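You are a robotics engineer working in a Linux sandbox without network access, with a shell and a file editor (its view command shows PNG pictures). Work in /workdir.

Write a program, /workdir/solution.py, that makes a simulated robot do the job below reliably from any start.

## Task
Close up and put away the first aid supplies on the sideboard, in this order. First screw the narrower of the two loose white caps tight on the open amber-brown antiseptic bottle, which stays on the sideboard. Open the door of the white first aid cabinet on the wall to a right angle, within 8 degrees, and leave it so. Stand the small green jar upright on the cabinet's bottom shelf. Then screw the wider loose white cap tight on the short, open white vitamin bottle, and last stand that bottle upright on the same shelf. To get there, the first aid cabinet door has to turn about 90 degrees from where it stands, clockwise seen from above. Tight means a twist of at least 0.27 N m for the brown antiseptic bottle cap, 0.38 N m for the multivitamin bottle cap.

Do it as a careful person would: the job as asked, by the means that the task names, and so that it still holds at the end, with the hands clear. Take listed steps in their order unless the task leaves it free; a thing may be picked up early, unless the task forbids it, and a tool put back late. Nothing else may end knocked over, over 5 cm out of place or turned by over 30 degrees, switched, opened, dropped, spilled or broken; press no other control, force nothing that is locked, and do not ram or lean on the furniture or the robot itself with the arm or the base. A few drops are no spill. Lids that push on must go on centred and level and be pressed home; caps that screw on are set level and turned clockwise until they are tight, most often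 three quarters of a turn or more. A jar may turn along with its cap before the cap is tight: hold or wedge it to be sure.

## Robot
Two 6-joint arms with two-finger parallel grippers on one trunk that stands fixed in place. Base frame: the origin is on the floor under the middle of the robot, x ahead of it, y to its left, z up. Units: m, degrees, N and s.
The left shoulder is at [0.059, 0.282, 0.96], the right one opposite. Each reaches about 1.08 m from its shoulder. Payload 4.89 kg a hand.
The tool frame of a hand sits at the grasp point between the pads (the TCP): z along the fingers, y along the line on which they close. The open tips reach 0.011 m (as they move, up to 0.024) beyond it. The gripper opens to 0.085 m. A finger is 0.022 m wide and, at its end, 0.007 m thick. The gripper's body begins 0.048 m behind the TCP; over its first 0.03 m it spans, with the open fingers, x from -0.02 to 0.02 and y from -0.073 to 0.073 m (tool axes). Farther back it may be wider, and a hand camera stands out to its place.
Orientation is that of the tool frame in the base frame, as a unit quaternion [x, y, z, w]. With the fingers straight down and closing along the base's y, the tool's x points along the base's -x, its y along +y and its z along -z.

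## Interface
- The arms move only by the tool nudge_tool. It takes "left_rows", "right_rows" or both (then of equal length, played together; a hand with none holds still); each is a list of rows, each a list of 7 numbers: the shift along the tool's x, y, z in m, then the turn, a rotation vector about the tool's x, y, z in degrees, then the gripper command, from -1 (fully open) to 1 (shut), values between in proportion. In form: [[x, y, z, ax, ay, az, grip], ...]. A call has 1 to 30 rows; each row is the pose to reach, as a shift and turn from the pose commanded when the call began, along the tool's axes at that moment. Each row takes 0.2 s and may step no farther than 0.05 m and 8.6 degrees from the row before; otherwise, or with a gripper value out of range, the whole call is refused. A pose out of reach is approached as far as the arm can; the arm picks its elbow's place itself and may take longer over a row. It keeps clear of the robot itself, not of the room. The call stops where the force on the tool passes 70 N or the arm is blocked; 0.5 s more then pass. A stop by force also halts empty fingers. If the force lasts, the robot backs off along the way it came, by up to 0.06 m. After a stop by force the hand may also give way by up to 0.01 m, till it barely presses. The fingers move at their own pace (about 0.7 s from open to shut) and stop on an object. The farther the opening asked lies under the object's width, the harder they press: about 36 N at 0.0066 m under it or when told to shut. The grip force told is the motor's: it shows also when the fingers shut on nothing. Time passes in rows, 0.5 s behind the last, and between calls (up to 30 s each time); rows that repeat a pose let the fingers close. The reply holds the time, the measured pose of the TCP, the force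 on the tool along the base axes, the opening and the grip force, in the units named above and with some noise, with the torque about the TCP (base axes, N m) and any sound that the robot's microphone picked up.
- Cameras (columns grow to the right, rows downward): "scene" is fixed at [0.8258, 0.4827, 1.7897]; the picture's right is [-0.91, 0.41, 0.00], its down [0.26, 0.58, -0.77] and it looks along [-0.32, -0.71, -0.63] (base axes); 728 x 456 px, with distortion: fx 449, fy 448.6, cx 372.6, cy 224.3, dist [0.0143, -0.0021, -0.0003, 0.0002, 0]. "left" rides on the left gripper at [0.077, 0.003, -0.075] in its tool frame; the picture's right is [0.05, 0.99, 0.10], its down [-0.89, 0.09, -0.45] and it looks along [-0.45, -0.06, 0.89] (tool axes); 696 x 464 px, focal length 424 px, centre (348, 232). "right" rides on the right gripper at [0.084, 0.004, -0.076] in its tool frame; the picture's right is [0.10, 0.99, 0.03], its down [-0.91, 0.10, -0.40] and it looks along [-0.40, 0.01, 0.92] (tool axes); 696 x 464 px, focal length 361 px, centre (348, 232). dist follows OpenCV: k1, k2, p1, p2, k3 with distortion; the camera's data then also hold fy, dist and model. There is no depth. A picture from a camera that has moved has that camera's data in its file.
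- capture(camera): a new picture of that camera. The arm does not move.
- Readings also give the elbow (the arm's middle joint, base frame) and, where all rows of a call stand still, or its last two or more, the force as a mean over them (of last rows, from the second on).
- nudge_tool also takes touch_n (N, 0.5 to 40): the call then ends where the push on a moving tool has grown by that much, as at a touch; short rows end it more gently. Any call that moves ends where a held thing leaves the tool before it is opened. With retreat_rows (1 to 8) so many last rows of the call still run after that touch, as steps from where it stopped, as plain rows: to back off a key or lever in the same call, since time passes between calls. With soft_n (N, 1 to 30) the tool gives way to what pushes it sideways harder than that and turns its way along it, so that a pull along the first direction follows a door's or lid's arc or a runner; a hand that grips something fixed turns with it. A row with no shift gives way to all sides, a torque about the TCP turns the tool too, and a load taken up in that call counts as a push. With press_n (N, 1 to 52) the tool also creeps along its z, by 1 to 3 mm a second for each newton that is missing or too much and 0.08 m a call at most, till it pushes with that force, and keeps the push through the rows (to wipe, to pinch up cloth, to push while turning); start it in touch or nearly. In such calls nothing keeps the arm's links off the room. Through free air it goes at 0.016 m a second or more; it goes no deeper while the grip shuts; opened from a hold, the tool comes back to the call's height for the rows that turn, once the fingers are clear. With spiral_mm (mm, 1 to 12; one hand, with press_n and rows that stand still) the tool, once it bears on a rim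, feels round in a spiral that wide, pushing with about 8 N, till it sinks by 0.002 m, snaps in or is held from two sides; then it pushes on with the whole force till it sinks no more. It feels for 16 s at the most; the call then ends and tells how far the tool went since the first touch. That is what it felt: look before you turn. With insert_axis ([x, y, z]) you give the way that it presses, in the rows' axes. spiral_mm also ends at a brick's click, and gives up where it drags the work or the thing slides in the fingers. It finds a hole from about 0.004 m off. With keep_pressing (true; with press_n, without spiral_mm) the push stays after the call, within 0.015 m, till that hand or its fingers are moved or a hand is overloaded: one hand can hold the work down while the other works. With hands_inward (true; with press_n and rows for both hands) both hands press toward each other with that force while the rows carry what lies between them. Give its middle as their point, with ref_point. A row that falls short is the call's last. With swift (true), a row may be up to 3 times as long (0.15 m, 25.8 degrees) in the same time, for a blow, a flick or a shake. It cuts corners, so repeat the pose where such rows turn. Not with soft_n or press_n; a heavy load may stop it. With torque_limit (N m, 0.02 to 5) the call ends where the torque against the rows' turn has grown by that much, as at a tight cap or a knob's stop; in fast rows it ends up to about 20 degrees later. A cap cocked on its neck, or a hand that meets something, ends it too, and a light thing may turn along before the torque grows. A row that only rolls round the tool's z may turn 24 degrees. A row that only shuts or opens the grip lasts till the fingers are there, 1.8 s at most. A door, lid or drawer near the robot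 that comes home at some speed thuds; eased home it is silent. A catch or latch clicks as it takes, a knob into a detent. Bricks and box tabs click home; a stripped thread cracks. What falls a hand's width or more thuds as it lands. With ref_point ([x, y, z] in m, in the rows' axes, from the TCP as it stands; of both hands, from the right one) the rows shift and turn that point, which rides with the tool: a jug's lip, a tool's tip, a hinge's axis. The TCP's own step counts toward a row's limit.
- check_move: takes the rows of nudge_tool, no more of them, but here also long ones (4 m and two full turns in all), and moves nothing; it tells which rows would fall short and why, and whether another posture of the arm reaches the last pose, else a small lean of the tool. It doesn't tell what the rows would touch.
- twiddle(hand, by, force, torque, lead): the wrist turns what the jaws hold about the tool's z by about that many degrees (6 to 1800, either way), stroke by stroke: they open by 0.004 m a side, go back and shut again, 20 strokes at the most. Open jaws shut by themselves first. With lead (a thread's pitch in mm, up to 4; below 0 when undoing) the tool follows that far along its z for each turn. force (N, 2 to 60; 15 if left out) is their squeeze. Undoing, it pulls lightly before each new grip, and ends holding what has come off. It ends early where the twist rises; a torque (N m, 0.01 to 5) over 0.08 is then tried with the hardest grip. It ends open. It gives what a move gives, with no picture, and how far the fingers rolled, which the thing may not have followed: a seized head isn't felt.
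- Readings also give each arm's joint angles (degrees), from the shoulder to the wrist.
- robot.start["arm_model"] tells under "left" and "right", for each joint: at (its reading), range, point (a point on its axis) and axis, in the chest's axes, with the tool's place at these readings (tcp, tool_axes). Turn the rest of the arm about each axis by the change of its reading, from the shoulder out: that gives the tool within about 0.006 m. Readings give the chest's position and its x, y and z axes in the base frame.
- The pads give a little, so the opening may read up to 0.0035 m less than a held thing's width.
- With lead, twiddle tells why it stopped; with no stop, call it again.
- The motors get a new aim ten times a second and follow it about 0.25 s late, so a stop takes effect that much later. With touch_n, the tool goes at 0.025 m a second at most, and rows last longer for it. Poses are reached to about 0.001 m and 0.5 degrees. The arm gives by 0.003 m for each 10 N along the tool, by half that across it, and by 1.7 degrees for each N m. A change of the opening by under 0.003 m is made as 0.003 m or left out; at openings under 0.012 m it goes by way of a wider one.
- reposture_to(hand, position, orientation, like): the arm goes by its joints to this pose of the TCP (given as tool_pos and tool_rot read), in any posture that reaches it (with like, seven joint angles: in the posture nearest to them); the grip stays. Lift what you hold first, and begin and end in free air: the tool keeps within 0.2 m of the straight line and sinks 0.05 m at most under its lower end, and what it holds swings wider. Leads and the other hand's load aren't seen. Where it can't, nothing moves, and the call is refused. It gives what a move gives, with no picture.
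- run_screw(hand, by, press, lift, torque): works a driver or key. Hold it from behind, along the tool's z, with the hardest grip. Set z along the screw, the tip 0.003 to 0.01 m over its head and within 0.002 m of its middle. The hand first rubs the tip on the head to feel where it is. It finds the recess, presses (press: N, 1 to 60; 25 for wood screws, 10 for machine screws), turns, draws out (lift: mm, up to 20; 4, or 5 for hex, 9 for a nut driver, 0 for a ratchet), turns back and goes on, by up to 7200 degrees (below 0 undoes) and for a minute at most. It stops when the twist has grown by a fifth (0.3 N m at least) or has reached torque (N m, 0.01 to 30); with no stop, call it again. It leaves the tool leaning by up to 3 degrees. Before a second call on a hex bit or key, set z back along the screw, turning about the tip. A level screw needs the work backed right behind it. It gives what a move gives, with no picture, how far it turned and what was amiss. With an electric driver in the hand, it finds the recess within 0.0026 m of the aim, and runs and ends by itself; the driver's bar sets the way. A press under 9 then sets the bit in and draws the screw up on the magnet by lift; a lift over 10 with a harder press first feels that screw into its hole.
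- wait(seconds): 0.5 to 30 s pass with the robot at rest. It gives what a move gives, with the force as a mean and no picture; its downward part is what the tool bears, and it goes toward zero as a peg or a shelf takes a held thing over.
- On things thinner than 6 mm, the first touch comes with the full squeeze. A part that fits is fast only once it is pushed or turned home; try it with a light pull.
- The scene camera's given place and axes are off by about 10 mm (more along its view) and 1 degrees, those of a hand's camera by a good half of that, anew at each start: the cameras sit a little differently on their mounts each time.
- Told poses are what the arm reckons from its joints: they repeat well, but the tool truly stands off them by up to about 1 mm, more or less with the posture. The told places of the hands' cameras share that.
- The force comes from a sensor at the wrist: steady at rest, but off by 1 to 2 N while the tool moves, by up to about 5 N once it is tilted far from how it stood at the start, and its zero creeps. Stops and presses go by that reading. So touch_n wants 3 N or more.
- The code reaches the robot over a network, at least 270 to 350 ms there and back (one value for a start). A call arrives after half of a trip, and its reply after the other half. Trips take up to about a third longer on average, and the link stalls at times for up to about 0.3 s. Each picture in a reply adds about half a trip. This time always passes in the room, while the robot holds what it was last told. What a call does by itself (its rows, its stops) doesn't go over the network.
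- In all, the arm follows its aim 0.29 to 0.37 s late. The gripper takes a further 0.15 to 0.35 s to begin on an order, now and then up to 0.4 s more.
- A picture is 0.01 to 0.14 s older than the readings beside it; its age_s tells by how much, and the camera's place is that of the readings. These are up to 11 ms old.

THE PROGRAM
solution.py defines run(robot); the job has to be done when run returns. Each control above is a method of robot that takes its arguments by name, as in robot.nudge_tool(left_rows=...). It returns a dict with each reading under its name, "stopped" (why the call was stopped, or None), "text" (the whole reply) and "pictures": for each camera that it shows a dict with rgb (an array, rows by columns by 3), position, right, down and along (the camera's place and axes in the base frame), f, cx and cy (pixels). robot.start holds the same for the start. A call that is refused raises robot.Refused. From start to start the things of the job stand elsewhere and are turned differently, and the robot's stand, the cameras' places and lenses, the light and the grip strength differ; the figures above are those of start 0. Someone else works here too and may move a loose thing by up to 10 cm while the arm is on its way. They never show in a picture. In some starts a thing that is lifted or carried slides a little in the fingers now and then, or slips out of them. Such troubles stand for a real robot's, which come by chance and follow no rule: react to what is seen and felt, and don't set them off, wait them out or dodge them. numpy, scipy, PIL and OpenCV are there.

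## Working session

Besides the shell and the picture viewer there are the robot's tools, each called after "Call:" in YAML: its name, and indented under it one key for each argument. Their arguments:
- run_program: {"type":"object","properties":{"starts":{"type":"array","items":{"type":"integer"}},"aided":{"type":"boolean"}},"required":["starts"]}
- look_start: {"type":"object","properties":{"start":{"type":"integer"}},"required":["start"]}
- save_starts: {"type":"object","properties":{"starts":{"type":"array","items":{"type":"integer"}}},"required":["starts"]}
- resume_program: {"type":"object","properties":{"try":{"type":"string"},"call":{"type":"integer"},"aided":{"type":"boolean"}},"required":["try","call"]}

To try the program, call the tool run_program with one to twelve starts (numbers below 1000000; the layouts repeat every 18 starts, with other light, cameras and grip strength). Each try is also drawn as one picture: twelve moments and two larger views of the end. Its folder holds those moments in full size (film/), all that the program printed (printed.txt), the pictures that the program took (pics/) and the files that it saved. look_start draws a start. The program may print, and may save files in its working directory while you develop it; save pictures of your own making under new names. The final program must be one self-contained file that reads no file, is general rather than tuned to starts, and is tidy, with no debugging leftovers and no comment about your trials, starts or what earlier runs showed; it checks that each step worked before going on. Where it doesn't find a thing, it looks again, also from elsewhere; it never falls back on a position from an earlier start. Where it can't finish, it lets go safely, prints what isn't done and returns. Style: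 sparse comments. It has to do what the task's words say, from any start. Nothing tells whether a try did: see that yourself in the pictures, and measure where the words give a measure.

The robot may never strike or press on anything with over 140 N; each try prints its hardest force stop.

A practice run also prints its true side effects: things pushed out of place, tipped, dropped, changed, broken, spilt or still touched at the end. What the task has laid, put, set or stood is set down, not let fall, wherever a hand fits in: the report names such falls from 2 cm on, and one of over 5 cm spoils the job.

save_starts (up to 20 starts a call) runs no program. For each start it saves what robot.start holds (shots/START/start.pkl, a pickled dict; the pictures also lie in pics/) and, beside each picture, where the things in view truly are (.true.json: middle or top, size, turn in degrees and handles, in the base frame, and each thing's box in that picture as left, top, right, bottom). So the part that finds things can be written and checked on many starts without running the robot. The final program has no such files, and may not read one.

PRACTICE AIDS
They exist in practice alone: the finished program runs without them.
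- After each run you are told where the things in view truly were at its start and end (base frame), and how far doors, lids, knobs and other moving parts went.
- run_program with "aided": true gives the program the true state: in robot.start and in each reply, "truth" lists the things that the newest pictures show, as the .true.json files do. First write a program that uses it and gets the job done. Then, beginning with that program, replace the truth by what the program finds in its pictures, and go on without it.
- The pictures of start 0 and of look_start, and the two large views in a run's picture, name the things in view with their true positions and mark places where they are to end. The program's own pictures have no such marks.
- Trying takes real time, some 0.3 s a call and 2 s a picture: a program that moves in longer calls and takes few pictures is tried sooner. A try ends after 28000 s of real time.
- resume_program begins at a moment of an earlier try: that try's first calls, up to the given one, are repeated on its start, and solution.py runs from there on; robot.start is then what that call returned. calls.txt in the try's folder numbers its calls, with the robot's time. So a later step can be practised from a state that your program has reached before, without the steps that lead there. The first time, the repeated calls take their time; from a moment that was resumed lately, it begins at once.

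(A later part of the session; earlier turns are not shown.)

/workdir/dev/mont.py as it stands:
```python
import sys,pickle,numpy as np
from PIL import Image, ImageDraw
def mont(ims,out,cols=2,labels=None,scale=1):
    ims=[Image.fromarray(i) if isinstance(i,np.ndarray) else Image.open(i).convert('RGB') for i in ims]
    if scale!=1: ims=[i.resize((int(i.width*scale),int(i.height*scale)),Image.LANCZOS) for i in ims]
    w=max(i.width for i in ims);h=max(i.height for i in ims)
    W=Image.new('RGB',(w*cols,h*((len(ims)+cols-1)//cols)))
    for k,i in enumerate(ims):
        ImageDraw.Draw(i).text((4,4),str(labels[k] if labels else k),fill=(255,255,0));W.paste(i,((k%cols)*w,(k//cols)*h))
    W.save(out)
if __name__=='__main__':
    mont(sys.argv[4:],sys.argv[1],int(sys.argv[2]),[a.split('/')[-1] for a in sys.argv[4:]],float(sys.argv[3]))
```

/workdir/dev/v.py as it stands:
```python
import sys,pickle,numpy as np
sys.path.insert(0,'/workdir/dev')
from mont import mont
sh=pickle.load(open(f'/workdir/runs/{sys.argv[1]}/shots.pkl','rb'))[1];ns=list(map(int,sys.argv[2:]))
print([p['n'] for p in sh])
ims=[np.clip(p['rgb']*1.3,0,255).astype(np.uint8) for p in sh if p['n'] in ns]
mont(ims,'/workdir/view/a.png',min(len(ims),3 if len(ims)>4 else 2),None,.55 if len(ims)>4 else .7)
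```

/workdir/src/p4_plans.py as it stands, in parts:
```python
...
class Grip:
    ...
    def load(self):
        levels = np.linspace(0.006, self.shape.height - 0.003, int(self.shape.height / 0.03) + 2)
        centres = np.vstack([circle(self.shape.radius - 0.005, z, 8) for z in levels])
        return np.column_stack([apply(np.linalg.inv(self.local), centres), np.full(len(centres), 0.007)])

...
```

```bash
cd /workdir && cat src/p4_plans.py
```

```text
# ---------------------------------------------------------------- planning

POSTURES = {(1, 1): 0, (-1, 1): 0.1, (1, -1): 1, (-1, -1): 1}
YAWS = np.arange(-180, 180, 10) * DEG
STANDOFF, LIFT, EXTRA_MOVE, DOOR_TARGET = 0.07, 0.01, 2.5, 91 * DEG

# Ways to take each thing: (pitch of the hand in degrees, camera above or below, height, cost).
CAP_GRIPS = ((90, -1, 0.0025, 0), (80, -1, 0.0044, 0.4), (70, -1, 0.0062, 0.9), (55, -1, 0.0086, 2.0),
             (80, 1, 0.0044, 0.5), (70, 1, 0.0062, 1.0), (55, 1, 0.0086, 2.1))
BROWN_GRIPS = ((3, 1, 0.06, 0), (12, 1, 0.048, 0), (10, 1, 0.075, 0.3), (24, 1, 0.045, 0.2), (30, 1, 0.072, 0.5),
               (28, -1, 0.058, 0), (22, -1, 0.075, 0.2), (35, -1, 0.072, 0.2))
VITAMIN_GRIPS = ((8, 1, 0.05, 0), (15, 1, 0.04, 0), (25, 1, 0.045, 0.3), (28, -1, 0.051, 0.1), (36, -1, 0.038, 0.1))
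JAR_GRIPS = ((21, 1, 0.027, 0), (30, 1, 0.022, 0), (37, -1, 0.025, 0.1), (48, -1, 0.022, 0), (60, 1, 0.024, 0.2),
             (80, -1, 0.024, 0.2), (29, -1, 0.023, 0.3))
GRIPS = {BROWN: BROWN_GRIPS, BROWN_THREAD.closed: BROWN_GRIPS, NARROW_CAP: CAP_GRIPS, JAR: JAR_GRIPS,
         VITAMIN: VITAMIN_GRIPS, VITAMIN_THREAD.closed: VITAMIN_GRIPS, WIDE_CAP: CAP_GRIPS}


@dataclass(frozen=True, eq=False)
class Grip:
    """How a hand holds a thing. A state is the thing's foot and the hand's heading: x, y, z, yaw."""
    arm: Arm
    posture: tuple
    shape: Shape
    local: np.ndarray
    cost: float

    @property
    def opening(self):
        return round(2 * self.shape.radius + 0.014, 3)

    @cached_property
    def load(self):
        levels = np.linspace(0.006, self.shape.height - 0.003, int(self.shape.height / 0.03) + 2)
        centres = np.vstack([circle(self.shape.radius - 0.005, z, 8) for z in levels])
        return np.column_stack([apply(np.linalg.inv(self.local), centres), np.full(len(centres), 0.007)])

    def pose(self, states, back=0.0):
        return yaw_pose(states[..., 3], states[..., :3]) @ self.local @ make_pose(place=-vector(0, 0, back))

    def joints(self, states, back=0.0):
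        return self.arm.inverse(self.pose(states, back), self.posture)

    def state(self, pose, near):
        held = pose @ np.linalg.inv(self.local)
        return np.append(held[:3, 3], near[3] + wrapped(np.arctan2(held[1, 0], held[0, 0]) - near[3]))


@dataclass(frozen=True)
class Move:
    """A thing is taken at `start`, carried along `path` and lowered to `goal`.

    Where it arrives in another posture, the joints of `change` replace the first leg of the path.
    """
    grip: Grip
    start: np.ndarray
    path: list
    goal: np.ndarray
    arrival: Grip = None
    change: list = None

    def legs(self, start):
        if self.change is None:
            return [([start] + self.path, self.grip.joints)]
        return [([start, self.path[0]], self.grip.joints), (self.change, np.asarray), (self.path[1:], self.arrival.joints)]

    def undone(self, shape):
        return Move(replace(self.grip, shape=shape), self.goal, self.path[::-1], self.start)


@dataclass(frozen=True)
class Swing:
    """A hand moves the door by its knob or pushes its inside. A state is door angle and slant."""
    arm: Arm
    posture: tuple
    hinge: np.ndarray
    pushes: bool
    roll: int

    def pose(self, states, back=0.0):
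        angle, slant = states[..., 0], states[..., 1]
        if self.pushes:
            touch = vector(DOOR_THICKNESS + 0.011 * np.abs(np.sin(slant)) + 0.4 * back, 0.04 - DOOR_WIDTH, 0.06)
            at, behind = yaw_pose(slant + np.pi, touch), tip_reach(0) + 0.3 * back
        else:
            at, behind = yaw_pose(slant, KNOB), 0.01 + back
        hand = make_pose(np.column_stack([self.roll * LEFT, self.roll * UP, AHEAD]), vector(-behind, 0, 0))
        return yaw_pose(-angle, self.hinge) @ at @ hand

    def joints(self, states, back=0.0):
        return self.arm.inverse(self.pose(states, back), self.posture)

    @property
    def opening(self):
        return NARROW if self.pushes else 0.05


@lru_cache(None)
def grips_of(shape, arm):
    grips = []
    for posture, (pitch, camera, height, cost) in itertools.product(POSTURES, GRIPS[shape]):
        z = vector(np.cos(pitch * DEG), 0, -np.sin(pitch * DEG))
        x = camera * np.cross(z, LEFT)
        depth = tip_reach(2 * shape.radius) if GRIPS[shape] is CAP_GRIPS else 0.007
        local = make_pose(np.column_stack([x, np.cross(z, x), z]), height * UP - depth * z)
        grips.append(Grip(arm, posture, shape, local, cost + POSTURES[posture]))
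    return grips


def grips_for(shape, arms):
    return [grip for arm in arms for grip in grips_of(shape, arm)]


def headings(feet, yaws=YAWS):
    feet = np.reshape(feet, (-1, 3))
    return np.column_stack([np.repeat(feet, len(yaws), 0), np.tile(yaws, len(feet))])


def raised(states, by):
    return states + (0, 0, by, 0)


def way_in(goals, lift=LIFT):
    """States that lead from outside the cabinet to just over the goals."""
    inward = vector(np.cos(goals[..., 3]), np.sin(goals[..., 3]), 0) @ np.eye(3, 4)
    return np.linspace(raised(goals, lift) - 0.09 * inward, raised(goals, lift), 5)


def wrapped(angle):
    return (angle + np.pi) % (2 * np.pi) - np.pi


def strain(gaps, joints):
    """Cost of poses that are close to something or to a singularity; infinite where not free."""
    cost = (3 * ramp(gaps, 0.02, 0.003) ** 2 + ramp(np.abs(joints[..., 4]), 25 * DEG, 12 * DEG)
            + ramp(joints[..., 2], 30 * DEG, 14 * DEG)
            + ramp(np.minimum(joints - JOINT_LOW, JOINT_HIGH - joints) - JOINT_RESERVE, 5 * DEG, 0).max(-1))
    return np.where(gaps > 0.003, cost, np.inf)


def run_strain(space, joints, door=None):
    """Strain of short runs of poses, which lie along the first axis."""
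    gaps = np.where(np.abs(np.diff(joints, axis=0)).max((0, -1)) < 0.6, 1.0, -1.0)
    for row in joints:
        gaps = np.minimum(gaps, space.clearance(np.where(gaps[..., None] > 0.003, row, np.nan), door))
    return strain(gaps, joints).max(0)


def pairs(grip, starts, taking, goals, leaving, turn=None):
    """For each goal the cheapest start, with that turn between them if one is given: (cost, grip, start, goal)."""
    best, usable = np.argsort(taking)[:min(np.isfinite(taking).sum(), 300)], np.isfinite(leaving)
    if not len(best):
        return []
    starts, goals = starts[best], goals[usable]
    sweep = cdist(grip.joints(goals), grip.joints(starts), "chebyshev")
    total = (grip.cost + leaving[usable, None] + taking[best] + np.where(sweep < 2.4, 0.4 * sweep, np.inf)
             + 2 * cdist(goals[:, :3], starts[:, :3]))
    if turn is not None:
        total[np.abs(wrapped(goals[:, 3:] - starts[:, 3] - turn)) > 6 * DEG] = np.inf
    starts = starts[total.argmin(1)]
    goals = np.column_stack([goals[:, :3], starts[:, 3] + wrapped(goals[:, 3] - starts[:, 3])])
    return [(cost, grip, start, goal) for cost, start, goal in zip(total.min(1), starts, goals) if cost < np.inf]


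class Planner:
    """Works out how to do each step in a given room, with idle arms at rest.

    A plan is a list of shifts on the sideboard that prepare the step, and a list of the step's own moves.
    """

    def __init__(self, arms, room):
        self.arms, self.room = arms, room
        self.ease, self.shifts = lru_cache(self.ease), lru_cache(self.shifts)

    def within(self, room):
        return Planner(self.arms, room)

    def after(self, *moves):
        things = {**self.room.things, **{move.grip.shape: move.goal[:3] for move in moves}}
        return self.within(replace(self.room, things=things))

    def space(self, arm, width, room=None, beside=None, **options):
        other = self.arms[arm is self.arms[0]]
        return Space(arm, room or self.room, width, beside or other.balls(other.rest, tool_balls(NARROW)), **options)

    def access(self, grip, states, beside=None):
        """Strain of bringing the open hand round a thing, or of drawing it back."""
        space = self.space(grip.arm, grip.opening, self.room.without(grip.shape), beside, low=True)
        return run_strain(space, grip.joints(states, np.linspace(0, STANDOFF, 4)[:, None]))

    def carrying(self, grip, beside=None):
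        return self.space(grip.arm, 2 * grip.shape.radius, self.room.without(grip.shape), beside,
                          load=grip.load, low=True)

    def reachable(self, hand, state, room=None, beside=None):
        space = self.space(hand.arm, hand.opening, room, beside)
        return joint_path(space, hand.arm.rest, hand.joints(state, STANDOFF), quick=True) is not None

    def route(self, grip, start, goal, ending=None, beside=None):
        """A move that lifts the thing no higher than it must; else None."""
        if np.allclose(start, goal):
            return Move(grip, start, [], goal) if self.reachable(grip, goal, self.room.with_thing(grip.shape, goal[:3])) else None
        ending = ending or [raised(goal, LIFT)]
        lifted, last = raised(start, LIFT), ending[0]
        for extra in (0, 0.04, 0.16):
            low = np.minimum.reduce([lifted, last, (0.04 - TABLE_DEPTH, 0.04, 1, 9)]) - (0, 0, 0, 0.9)
            high = np.maximum.reduce([lifted, last, (-0.1, 0.5, 0, -9)]) + (0, 0, extra, 0.9)
            search = Search(self.carrying(grip, beside), low, high, (1, 1, 1, 0.3), grip.joints)
            if path := search.path(lifted, last, (0.016, 0.007), 120):
                free = all(self.reachable(grip, end, self.room.with_thing(grip.shape, end[:3]), beside)
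                           for end in (start, goal))
                return Move(grip, start, path + ending[1:], goal) if free else None
        return None

    def reposturing(self, grip, start, goal, ending, arrival):
        """A move for a closed thing, during which the arm changes its posture; else None."""
        lifted = raised(start, LIFT)
        change = joint_path(self.carrying(grip), grip.joints(lifted), arrival.joints(ending[0]))
        if change and self.reachable(grip, start, self.room.with_thing(grip.shape, start[:3])):
            return Move(grip, start, [lifted] + ending, goal, arrival, change)
        return None

    def ease(self, shape):
        """States of a thing where it stands and at all free spots, and their strain for each grip."""
        feet = grid(np.arange(0.012 + shape.radius - TABLE_DEPTH, -0.15, 0.025), np.arange(0.04, 0.58, 0.03), [0])
        gaps = self.room.without(shape).loose_distance(feet[:, None] + vector(0, 0, [0.005, 0.05, 0.1]))
        states = headings(np.vstack([self.room.where(shape), feet[gaps.min(1) > shape.radius + 0.015]]))
        brink = 1.2 * ramp(np.minimum(states[:, 0] + TABLE_DEPTH, states[:, 1]) - shape.radius, 0.06, 0.01)
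        return states, {grip: self.access(grip, states) + brink for grip in grips_for(shape, self.arms)}

    def shifts(self, shape):
        """For each free spot, the ways to bring a thing there."""
        (states, ease), ways = self.ease(shape), {}
        for grip, costs in ease.items():
            for option in pairs(grip, states[:len(YAWS)], costs[:len(YAWS)], states, costs):
                ways.setdefault(tuple(option[3][:3]), []).append(option)
        return ways

    def takings(self, shape, mover):
        """As `ease`, but with what it costs the planner `mover` to shift the thing to each spot first."""
        states, ease = self.ease(shape)
        extra = [min((option[0] for option in mover.shifts(shape).get(tuple(foot), [])), default=np.inf)
                 for foot in states[len(YAWS)::len(YAWS), :3]]
        extra = np.repeat(np.append(0, np.add(extra, EXTRA_MOVE)), len(YAWS))
        return states, {grip: costs + extra for grip, costs in ease.items()}

    def shift(self, shape, foot, turn=None):
        """A list of the move, if one is needed, that brings a thing to a place; None if none can."""
        if np.array_equal(foot, self.room.things[shape]):
            return []
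        starts, goals, options = headings(self.room.things[shape]), headings(foot), []
        for grip in grips_for(shape, self.arms):
            taking, leaving = self.access(grip, starts), self.access(grip, goals)
            options += cheapest(pairs(grip, starts, taking, goals, leaving, turn), 1)
        move = first(self.route(*option[1:]) for option in cheapest(options, 4))
        return move and [move]

    def returning(self, shape, trail):
        """The plan to bring a thing to the first within reach of these places, each with its turn."""
        moves = first(self.shift(shape, earlier[:3], earlier[3]) for earlier in trail)
        return moves and ([], moves)

    def shelf_ease(self, shape):
        """States of a thing on the bottom shelf, and for each grip the strain of putting it there."""
        places = grid(shape.radius + np.array([0.031, 0.04]), np.arange(-0.32, -0.05, 0.0075), [SHELF_TOP])
        goals, ease = headings(self.room.hinge + places, np.arange(-54, 55, 6) * DEG), {}
        for grip in grips_for(shape, self.arms):
            release = self.access(grip, raised(goals, 0.002))
            joints = np.where(np.isfinite(release)[:, None], grip.joints(way_in(goals)), np.nan)
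            ease[grip] = (release + run_strain(self.carrying(grip), joints)) / 2
        return goals, ease

    def entry(self, grip, goal):
        """The way into the cabinet, as high as there is room, in case the thing hangs low in the fingers."""
        lifts = np.linspace(LIFT, 0.024, 5)
        ways = np.stack([way_in(goal, lift) for lift in lifts], 1)
        return list(ways[[0, -1], np.argmin(run_strain(self.carrying(grip), grip.joints(ways)) - 150 * lifts)])

    def shelving(self, shape, later=None, mover=None):
        """The plan to stand a thing on the bottom shelf, leaving a good place for a later one."""
        mover, options, crowding = mover or self, [], 0
        (starts, takings), (goals, ease) = self.takings(shape, mover), self.shelf_ease(shape)
        if later:
            others, costs = self.shelf_ease(later)
            costs = np.min([grip.cost + strains for grip, strains in costs.items()], 0)
            apart = np.abs(goals[:, 1:2] - others[:, 1])
            crowding = np.minimum((costs + np.interp(apart, (0, 0.075, 0.09), (50, 2, 0))).min(1), 50)
        for (arrival, leaving), variety in itertools.product(ease.items(), (0, 1, 1, 2)):
            leaving, spice = leaving + crowding, variety * (1 + 3 * RANDOM.random(len(starts)))
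            options += cheapest(pairs(arrival, starts, takings[arrival] + spice, goals, leaving), 1)
            for grip, taking in takings.items():
                if grip.arm is arrival.arm and np.array_equal(grip.local, arrival.local):
                    options.append((3 * EXTRA_MOVE + grip.cost + (taking + spice).min() + leaving.min(),
                                    grip, starts[(taking + spice).argmin()], goals[leaving.argmin()], arrival))
        for _, grip, start, goal, *arrival in cheapest(options, 16):
            ending = self.entry(*arrival or [grip], goal)
            move = (self.reposturing if arrival else self.route)(grip, start, goal, ending, *arrival)
            if move and (shifts := mover.shift(shape, start[:3])) is not None:
                return shifts, [move]
        return None

    def staging(self, shape, later):
        """The plan for the shelf with its shifts made now, before the open door is in their way."""
        return self.within(replace(self.room, door=DOOR_TARGET)).shelving(shape, later, self)

    def turning(self, thread, grip, foot, beside):
        """The best clockwise stroke round a bottle's axis: (cost, grip, start, end)."""
        states = headings(foot + thread.seat * UP)
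        joints = grip.joints(states + np.outer([-0.003, 0, 0], np.eye(4)[2])[:, None], [[0], [0.03], [STANDOFF]])
        room = self.room.without(thread.cap)
        costs = run_strain(self.space(grip.arm, grip.opening, room, beside), joints)
        steady = np.abs(joints[0] - np.roll(joints[0], -1, 0)).max(-1) < 0.6
        ahead = np.maximum.accumulate([np.roll(np.where(steady, costs, np.inf), k) for k in range(14)])
        totals = (ahead + 18 / np.arange(0.01, 14)[:, None])[3:]
        steps, best = np.unravel_index(totals.argmin(), totals.shape)
        end = states[best] - (0, 0, 0, (steps + 3) * (YAWS[1] - YAWS[0]))
        return totals.min() + 2 * grip.cost, grip, states[best], end

    def capping(self, thread):
        """The plan to bring a bottle where both hands have room, to fetch its cap if loose, and to turn it."""
        capped = thread.closed in self.room.things
        bottle = thread.closed if capped else thread.bottle
        states, takings = self.takings(bottle, self)
        holds = [option for options in self.shifts(bottle).values() for option in options]
        for grip, costs in takings.items():
            holds += [(cost + grip.cost, grip, state, state) for cost, state in zip(costs, states) if cost < np.inf]
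        bare, feet = self.within(self.room.without(bottle)), states[::len(YAWS), :3]
        lying = None if capped else headings(self.room.where(thread.cap))
        over, fetchers, screwers, headroom = headings(feet + thread.seat * UP, YAWS[::4]), {}, {}, {}
        for holder, screwer in (self.arms, self.arms[::-1]):
            grips = grips_of(thread.cap, screwer)
            fetchers[holder] = [grip for grip in grips if not capped and np.isfinite(bare.access(grip, lying)).any()]
            costs = np.array([3 * grip.cost + bare.access(grip, over).reshape(len(feet), -1).min(1) for grip in grips])
            for foot, cost in zip(feet, costs.T):
                screwers[holder, *foot] = [grips[k] for k in np.argsort(cost)[:8] if cost[k] < np.inf]
                headroom[holder, *foot] = cost.min() if capped or fetchers[holder] else np.inf
        holds = [(cost + headroom[grip.arm, *goal[:3]] - 0.4 * RANDOM.gumbel(), cost, grip, start, goal)
                 for cost, grip, start, goal in holds]
        found = []
        for _, cost, hold, start, goal in cheapest(holds, 400):
            beside = hold.arm.balls(hold.joints(goal), tool_balls(2 * bottle.radius))
            turns = cheapest([bare.turning(thread, grip, goal[:3], beside) for grip in screwers[hold.arm, *goal[:3]]], 1)
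            held, seats = self.within(self.room.with_thing(bottle, goal[:3])), headings(goal[:3] + thread.seat * UP)
            fetches = [(0,)] if capped and turns else []
            for grip in fetchers[hold.arm] if turns else []:
                if np.isfinite(taking := held.access(grip, lying, beside)).any():
                    fetches += pairs(grip, lying, taking, seats, bare.access(grip, seats, beside))
            for fetch in cheapest(fetches, 1):
                found.append((cost + fetch[0] + turns[0][0], (hold, start, goal), fetch[1:], turns[0][1:], beside))
            if len(found) > 40:
                break
        return first(self.capping_moves(*option[1:]) for option in cheapest(found, 12))

    def capping_moves(self, hold, fetch, turn, beside):
        moves, (screw, begin, end) = [self.route(*hold)], turn
        if fetch and all(moves):
            grip, take, seat = fetch
            hover = grip.state(grip.pose(seat, STANDOFF), seat)
            moves.append(self.after(*moves).route(grip, take, seat, [hover], beside))
        if not all(moves) or not self.after(*moves).reachable(screw, begin, None, beside):
            return None
        shifts = self.shift(moves[0].grip.shape, moves[0].start[:3])
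        return None if shifts is None else (shifts, moves + [Move(screw, begin, [], end)])

    def swings(self, start, end):
        """Ways to turn the door from one angle towards another: (cost, swing, states)."""
        angles = np.linspace(start, end, int(abs(end - start) / (5 * DEG)) + 2)
        slants = np.arange(-70, 71, 7) * DEG
        states, options = grid(angles, slants).reshape(len(angles), -1, 2), []
        for arm, posture, pushes, roll in itertools.product(self.arms, POSTURES, (False, end > start > 0.3), (1, -1)):
            swing = Swing(arm, posture, self.room.hinge, pushes, roll)
            space, joints = self.space(arm, swing.opening), swing.joints(states)
            door = angles[:, None] + 2 * DEG * pushes
            along = (strain(space.clearance(joints, door), joints) + slants ** 2) / len(angles)
            if not np.isfinite(along[0]).any():
                continue
            ends = run_strain(space, swing.joints(states, np.linspace(0, STANDOFF, 4)[:, None, None]), door) / 3
            costs, paths = POSTURES[posture] + pushes + ends[0] + slants ** 2, states[0][:, None]
            for k in range(1, len(angles)):
                change = np.abs(slants[:, None] - slants)
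                smooth = (np.abs(joints[k][:, None] - joints[k - 1]).max(-1) < 0.4) & (change < 8 * DEG)
                totals = np.where(smooth, costs + 0.5 * change, np.inf)
                costs = totals.min(1) + along[k]
                paths = np.concatenate([paths[totals.argmin(1)], states[k][:, None]], 1)
                best = np.argmin(costs + ends[k])
                options.append((costs[best] + ends[k, best], swing, paths[best]))
        return cheapest(options, len(options))

    def opening(self, target):
        """The next swing of the door: all the way, or to where another swing can finish."""
        def usable(swing, states):
            return all(self.reachable(swing, state, replace(self.room, door=state[0])) for state in states[[0, -1]])

        @lru_cache(None)
        def finish(angle):
            whole = [option for option in self.swings(angle, target) if option[2][-1, 0] == target]
            return first(option for option in whole[:4] if usable(*option[1:])) or (np.inf,)

        if finish(self.room.door)[1:]:
            return finish(self.room.door)[1:]
        parts = [(cost + finish(states[-1, 0])[0], swing, states) for cost, swing, states
                 in self.swings(self.room.door, target) if len(states) % 2 and states[-1, 0] < target - 0.2]
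        return first(option[1:] for option in cheapest(parts, 6) if usable(*option[1:]))


def cheapest(options, count):
    return sorted((option for option in options if option[0] < np.inf), key=lambda option: option[0])[:count]


def first(results):
    return next(filter(None, results), None)
```

```bash
cd /workdir && grep -n "^def edge_score" -B22 -A52 src/p2_pictures.py | cut -d- -f2- | cut -d: -f2- | head -5 >/dev/null; awk '/^def edge_strength|^def edge_score|^def edge_offsets|^def fit_edges|^def scan|^def edge_/{p=1} p{print} /^$/{c++; if(p&&prev==""){p=0}} {prev=$0}' src/p2_pictures.py; cd dev; python3 v.py 025_start11 110 146
```

```text
def scan(score, best, *stages):
    """Best parameters on ever finer grids; each stage gives the spreads and the step."""
    for spreads, step in stages:
        tries = best + grid(*[np.arange(-spread, spread + step / 2, step) for spread in spreads])
        best = tries[np.argmax(score(tries))]
    return best


def edge_strength(view, points, normals):
    """Change of tone across an outline, one value per point; NaN where it is not in view."""
    pixels = view.project(points)
    step = unit(view.project(points + 0.001 * normals) - pixels)
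    change = np.linalg.norm(sample(view.tones, pixels + step) - sample(view.tones, pixels - step), axis=-1)
    return np.where(view.sees(pixels + 2 * step) & view.sees(pixels - 2 * step), change, np.nan)


def edge_score(view, points, normals):
    return np.nan_to_num(np.tanh(4 * edge_strength(view, points, normals)) - 0.25)


def edge_offsets(view, points, normals):
    """For each point: how far out the nearby edge lies, its strength, and the size of a pixel."""
    pixel = np.linalg.norm(points - view.eye, axis=1) / view.focal
    step = np.maximum(0.5 * pixel, 0.0002)
    across = points[:, None] + (np.arange(-7, 8) * step[:, None])[..., None] * normals[:, None]
    profile = edge_strength(view, across, normals[:, None])
    peak = np.nan_to_num(profile).argmax(1)
    before, top, after = np.take_along_axis(profile, np.clip(peak, 1, 13)[:, None] + (-1, 0, 1), 1).T
    offset = (peak - 7 + 0.5 * (after - before) / (np.abs(2 * top - before - after) + 1e-6)) * step
    strength = (top - profile.min(1)) * (np.abs(peak - 7) < 7)
    return np.nan_to_num(offset), strength, pixel


def fit_edges(outlines, motions):
    """Amounts of small motions that lay outlines on the edges seen, and the share that agrees.

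    An outline is (view, points, normals); `motions` gives each point's velocity for each motion.
    """
    offset, strength, pixel = map(np.concatenate, zip(*(edge_offsets(*outline) for outline in outlines)))
    slopes = np.vstack([np.sum(motions(points) * normals[:, None], -1) for _, points, normals in outlines])
    slopes = np.column_stack([slopes, np.ones(len(slopes))])
    noise = np.hypot(0.6 * pixel, 0.0003)
    clear = ramp(np.nan_to_num(strength), 0.03, 0.12)
    amounts = np.zeros(slopes.shape[1])
    for scale in (3, 2, 1, 1, 1):
        weight = clear / (noise ** 2 + ((offset - slopes @ amounts) / scale) ** 2)
        normal = slopes.T * weight @ slopes + np.eye(len(amounts)) / 0.001 ** 2
        amounts = np.linalg.solve(normal, slopes.T * weight @ offset)
    agrees = clear * (np.abs(offset - slopes @ amounts) < 2 * noise)
    return amounts[:-1], agrees.sum() / (np.isfinite(strength).sum() + 10)


[3, 5, 7, 9, 11, 16, 18, 20, 22, 24, 27, 30, 33, 39, 42, 46, 47, 54, 77, 80, 98, 100, 105, 108, 110, 119, 122, 124, 127, 130, 135, 137, 139, 141, 146, 153, 156, 158, 161, 163, 167, 169, 171, 173, 178, 186, 189, 191, 194, 197, 201, 203, 205, 207, 210, 213, 215, 218, 220, 224, 226, 228, 230, 235]
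```

View /workdir/view/a.png

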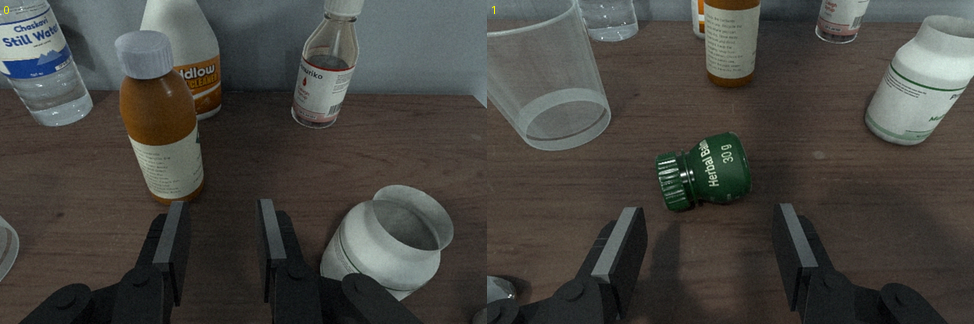

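```bash
cd /workdir/dev && cat > t28.py <<'E'
import pickle,glob,numpy as np,sys
for f in sorted(glob.glob('/workdir/runs/0[12]*/shots.pkl')):
    try: st,shots=pickle.load(open(f,'rb'))[:2]
    except Exception: continue
    t=st.get('truth') or [];T={x['name']:x for x in (t['things'] if isinstance(t,dict) else t)};held=set();ev=[]
    for p in shots:
        for k,x in p['truth'].items():
            if k in T and 'centre' in x and 'door' not in k:
                d=np.linalg.norm(np.subtract(x['centre'],T[k]['centre']))
                hk={'brown antiseptic bottle':'anti','multivitamin bottle':'vita','green balm jar':'gree','balm jar lid':'gree','brown antiseptic bottle cap':'narr','multivitamin bottle cap':'wide'}.get(k)
                if .015<d<.12 and hk not in held and 'tumbler' not in k and 'tablet' not in k: ev.append((p['n'],k,round(d,3)))
            T[k]=x
        if 'held' in p: held.add(p['held'][:4])
    if ev and any('held' in p for p in shots): print(f[14:26],ev[:4])
E
python3 t28.py; grep -l "left the tool\|slipped" ../runs/*/printed.txt
```

```text
021_start9/s [(2, 'green balm jar', np.float64(0.015)), (2, 'balm jar lid', np.float64(0.015))]
024_start0/s [(236, 'vitamin D bottle', np.float64(0.108)), (236, 'vitamin D bottle cap', np.float64(0.108))]
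024_start11/ [(101, 'vitamin D bottle', np.float64(0.108)), (103, 'vitamin D bottle', np.float64(0.108)), (103, 'vitamin D bottle cap', np.float64(0.108)), (107, 'vitamin D bottle', np.float64(0.108))]
024_start12/ [(95, 'vitamin D bottle', np.float64(0.109)), (108, 'vitamin D bottle', np.float64(0.109))]
025_start0/s [(212, 'vitamin D bottle', np.float64(0.108))]
025_start11/ [(100, 'vitamin D bottle', np.float64(0.108)), (119, 'vitamin D bottle', np.float64(0.108)), (124, 'vitamin D bottle cap', np.float64(0.108)), (130, 'vitamin D bottle', np.float64(0.108))]
025_start6/s [(123, 'vitamin D bottle', np.float64(0.108))]
025_start7/s [(161, 'vitamin D bottle', np.float64(0.108)), (161, 'vitamin D bottle cap', np.float64(0.108)), (169, 'vitamin D bottle', np.float64(0.108)), (169, 'vitamin D bottle cap', np.float64(0.108))]
../runs/019_start0/printed.txt
../runs/019_start5/printed.txt
../runs/019_start9/printed.txt
../runs/021_start9/printed.txt
../runs/025_start11/printed.txt
```

```bash
cd /workdir && for r in 019_start0 019_start5 019_start9; do grep -B3 -m1 "left the tool\|slipped" runs/$r/printed.txt | cut -c1-130; done; grep -h "^held" runs/02[45]*/log.txt | awk '{gsub(/[\[\]]/," "); if ($6<-4 || $6>4 || $4>4 || $4<-4) print}'
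```

```text
  touch [ 0.0001  0.0006  0.0052 -0.0007]
  spiral [-0.0023 -0.0008 -0.0037 -0.0026]
  held # 169 [0.9 0.2 4.3] 1 0.0296
   # 172 nudge_tool {'stopped': 'stopped in row 9 (left hand): the held thing left the tool'}
  held # 71 [ 1.1 -1.1  1.2] 0 0.0442
  held # 73 [ 0.9 -0.2  1.5] 0 0.0435
  held # 75 [ 0.7 -0.3  1.4] 0 0.0435
TROUBLE # 78 Trouble('the antiseptic bottle has slipped out')
  held # 174 [-30.8  -0.4 -18.5] 79 0.0355
   # 176 nudge_tool {'heard': 'thud, thud, thud'}
   # 177 nudge_tool {'heard': 'thud, thud, thud'}
TROUBLE # 177 Trouble('the green jar has slipped out')
held # 104   0.1 1.5 -10.7  6 0.042
held # 33   4.4 1.2 -1.4  0 0.0462
held # 75   5.1 1.5 -1.   0 0.0462
held # 78   4.1 1.3 -0.9  1 0.0462
held # 46   0.5 -0.4 4.9  2 0.03
held # 110  -41. 72.8 -79.2  96 0.03
held # 123   4.4 1.5 -0.4  1 0.0477
held # 125   4.2 2.1 -0.7  0 0.0477
held # 159   5.2 -0.5 -8.1  17 0.0412
held # 242  -8.3 -0.1 1.5  3 0.0476
```

```bash
cd /workdir && grep -B16 -A3 -m1 "left the tool" runs/019_start0/printed.txt | cut -c1-130; grep -B3 -A3 "held # 159 " runs/02[45]*/log.txt | grep -B3 -A3 " 17 " | cut -c6-130
```

```text
  held # 109 [ 1.1  0.5 -0.3] 0 0.03
  sight #110 narrow cap agr 0.00 fill 0.00 off [-7.  5.  0.] err [-5.9  5.5  0.3] 0
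  held # 111 [ 1.1  0.5 -0.3] 0 0.03
TROUBLE # 118 Trouble('the narrow cap is not where it should be')
plan l(1, 1) p28- y-50>-50 [-0.31  0.25] d0.04 | r(1, 1) p90- y170>180 [-0.31  0.25] d0.11 | r(1, 1) p90- y10>-110 [-0.31  0.25] d
  sight #147 antiseptic bottle agr 0.67 fill 0.83 off [-1.4  1.8  0. ] err [-1.8  1.5 -0.6] 0
  held # 150 [2.  0.6 0.3] 0 0.048
  held # 152 [2.3 0.5 0.2] 0 0.048
  lower True [ 0.0001 -0.      0.0003  0.0032]
  sight #159 narrow cap agr 0.73 fill 0.83 off [1.6 0.3 0. ] err [ 1.7  0.3 -0.6] 0
  held # 162 [ 0.3 -0.3  0.8] 0 0.03
  held # 164 [0.3 0.2 3.8] 0 0.0296
  sight #165 narrow cap agr 0.56 fill 0.77 off [-3.9  1.3  0. ] err [-3.7  1.5 -3.8] 0
  touch [ 0.0001  0.0006  0.0052 -0.0007]
  spiral [-0.0023 -0.0008 -0.0037 -0.0026]
  held # 169 [0.9 0.2 4.3] 1 0.0296
   # 172 nudge_tool {'stopped': 'stopped in row 9 (left hand): the held thing left the tool'}
TROUBLE # 176 Trouble('stopped in row 9 (left hand): the held thing left the tool; the commanded pose is now the measured one')
    with self.carrying(move, state):
         ~~~~~~~~~~~~~^^^^^^^^^^^^^
025_start6/log.txt-sight #136 green jar agr 0.57 wood 0.00 off [ 0.3 -0. 0. ] err [ 0. -0.4 -0. ] 0
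025_start6/log.txt-sight #141 green jar agr 0.65 wood 0.00 off [1. 4.8 0. ] err [ 0.8 4.3 -0. ] 0
025_start6/log.txt-held # 144 [0.1 0.1 0. ] 0 0.042
025_start6/log.txt:held # 159 [ 5.2 -0.5 -8.1] 17 0.0412
025_start6/log.txt-lower [-0.1 -0.3 4.4]
025_start6/log.txt-sight #165 green jar agr 0.63 wood 0.00 off [-1.6 1.7 0. ] err [3.1 1.5 0.4] 0
025_start6/log.txt-kept k6 call 165 t 619
```

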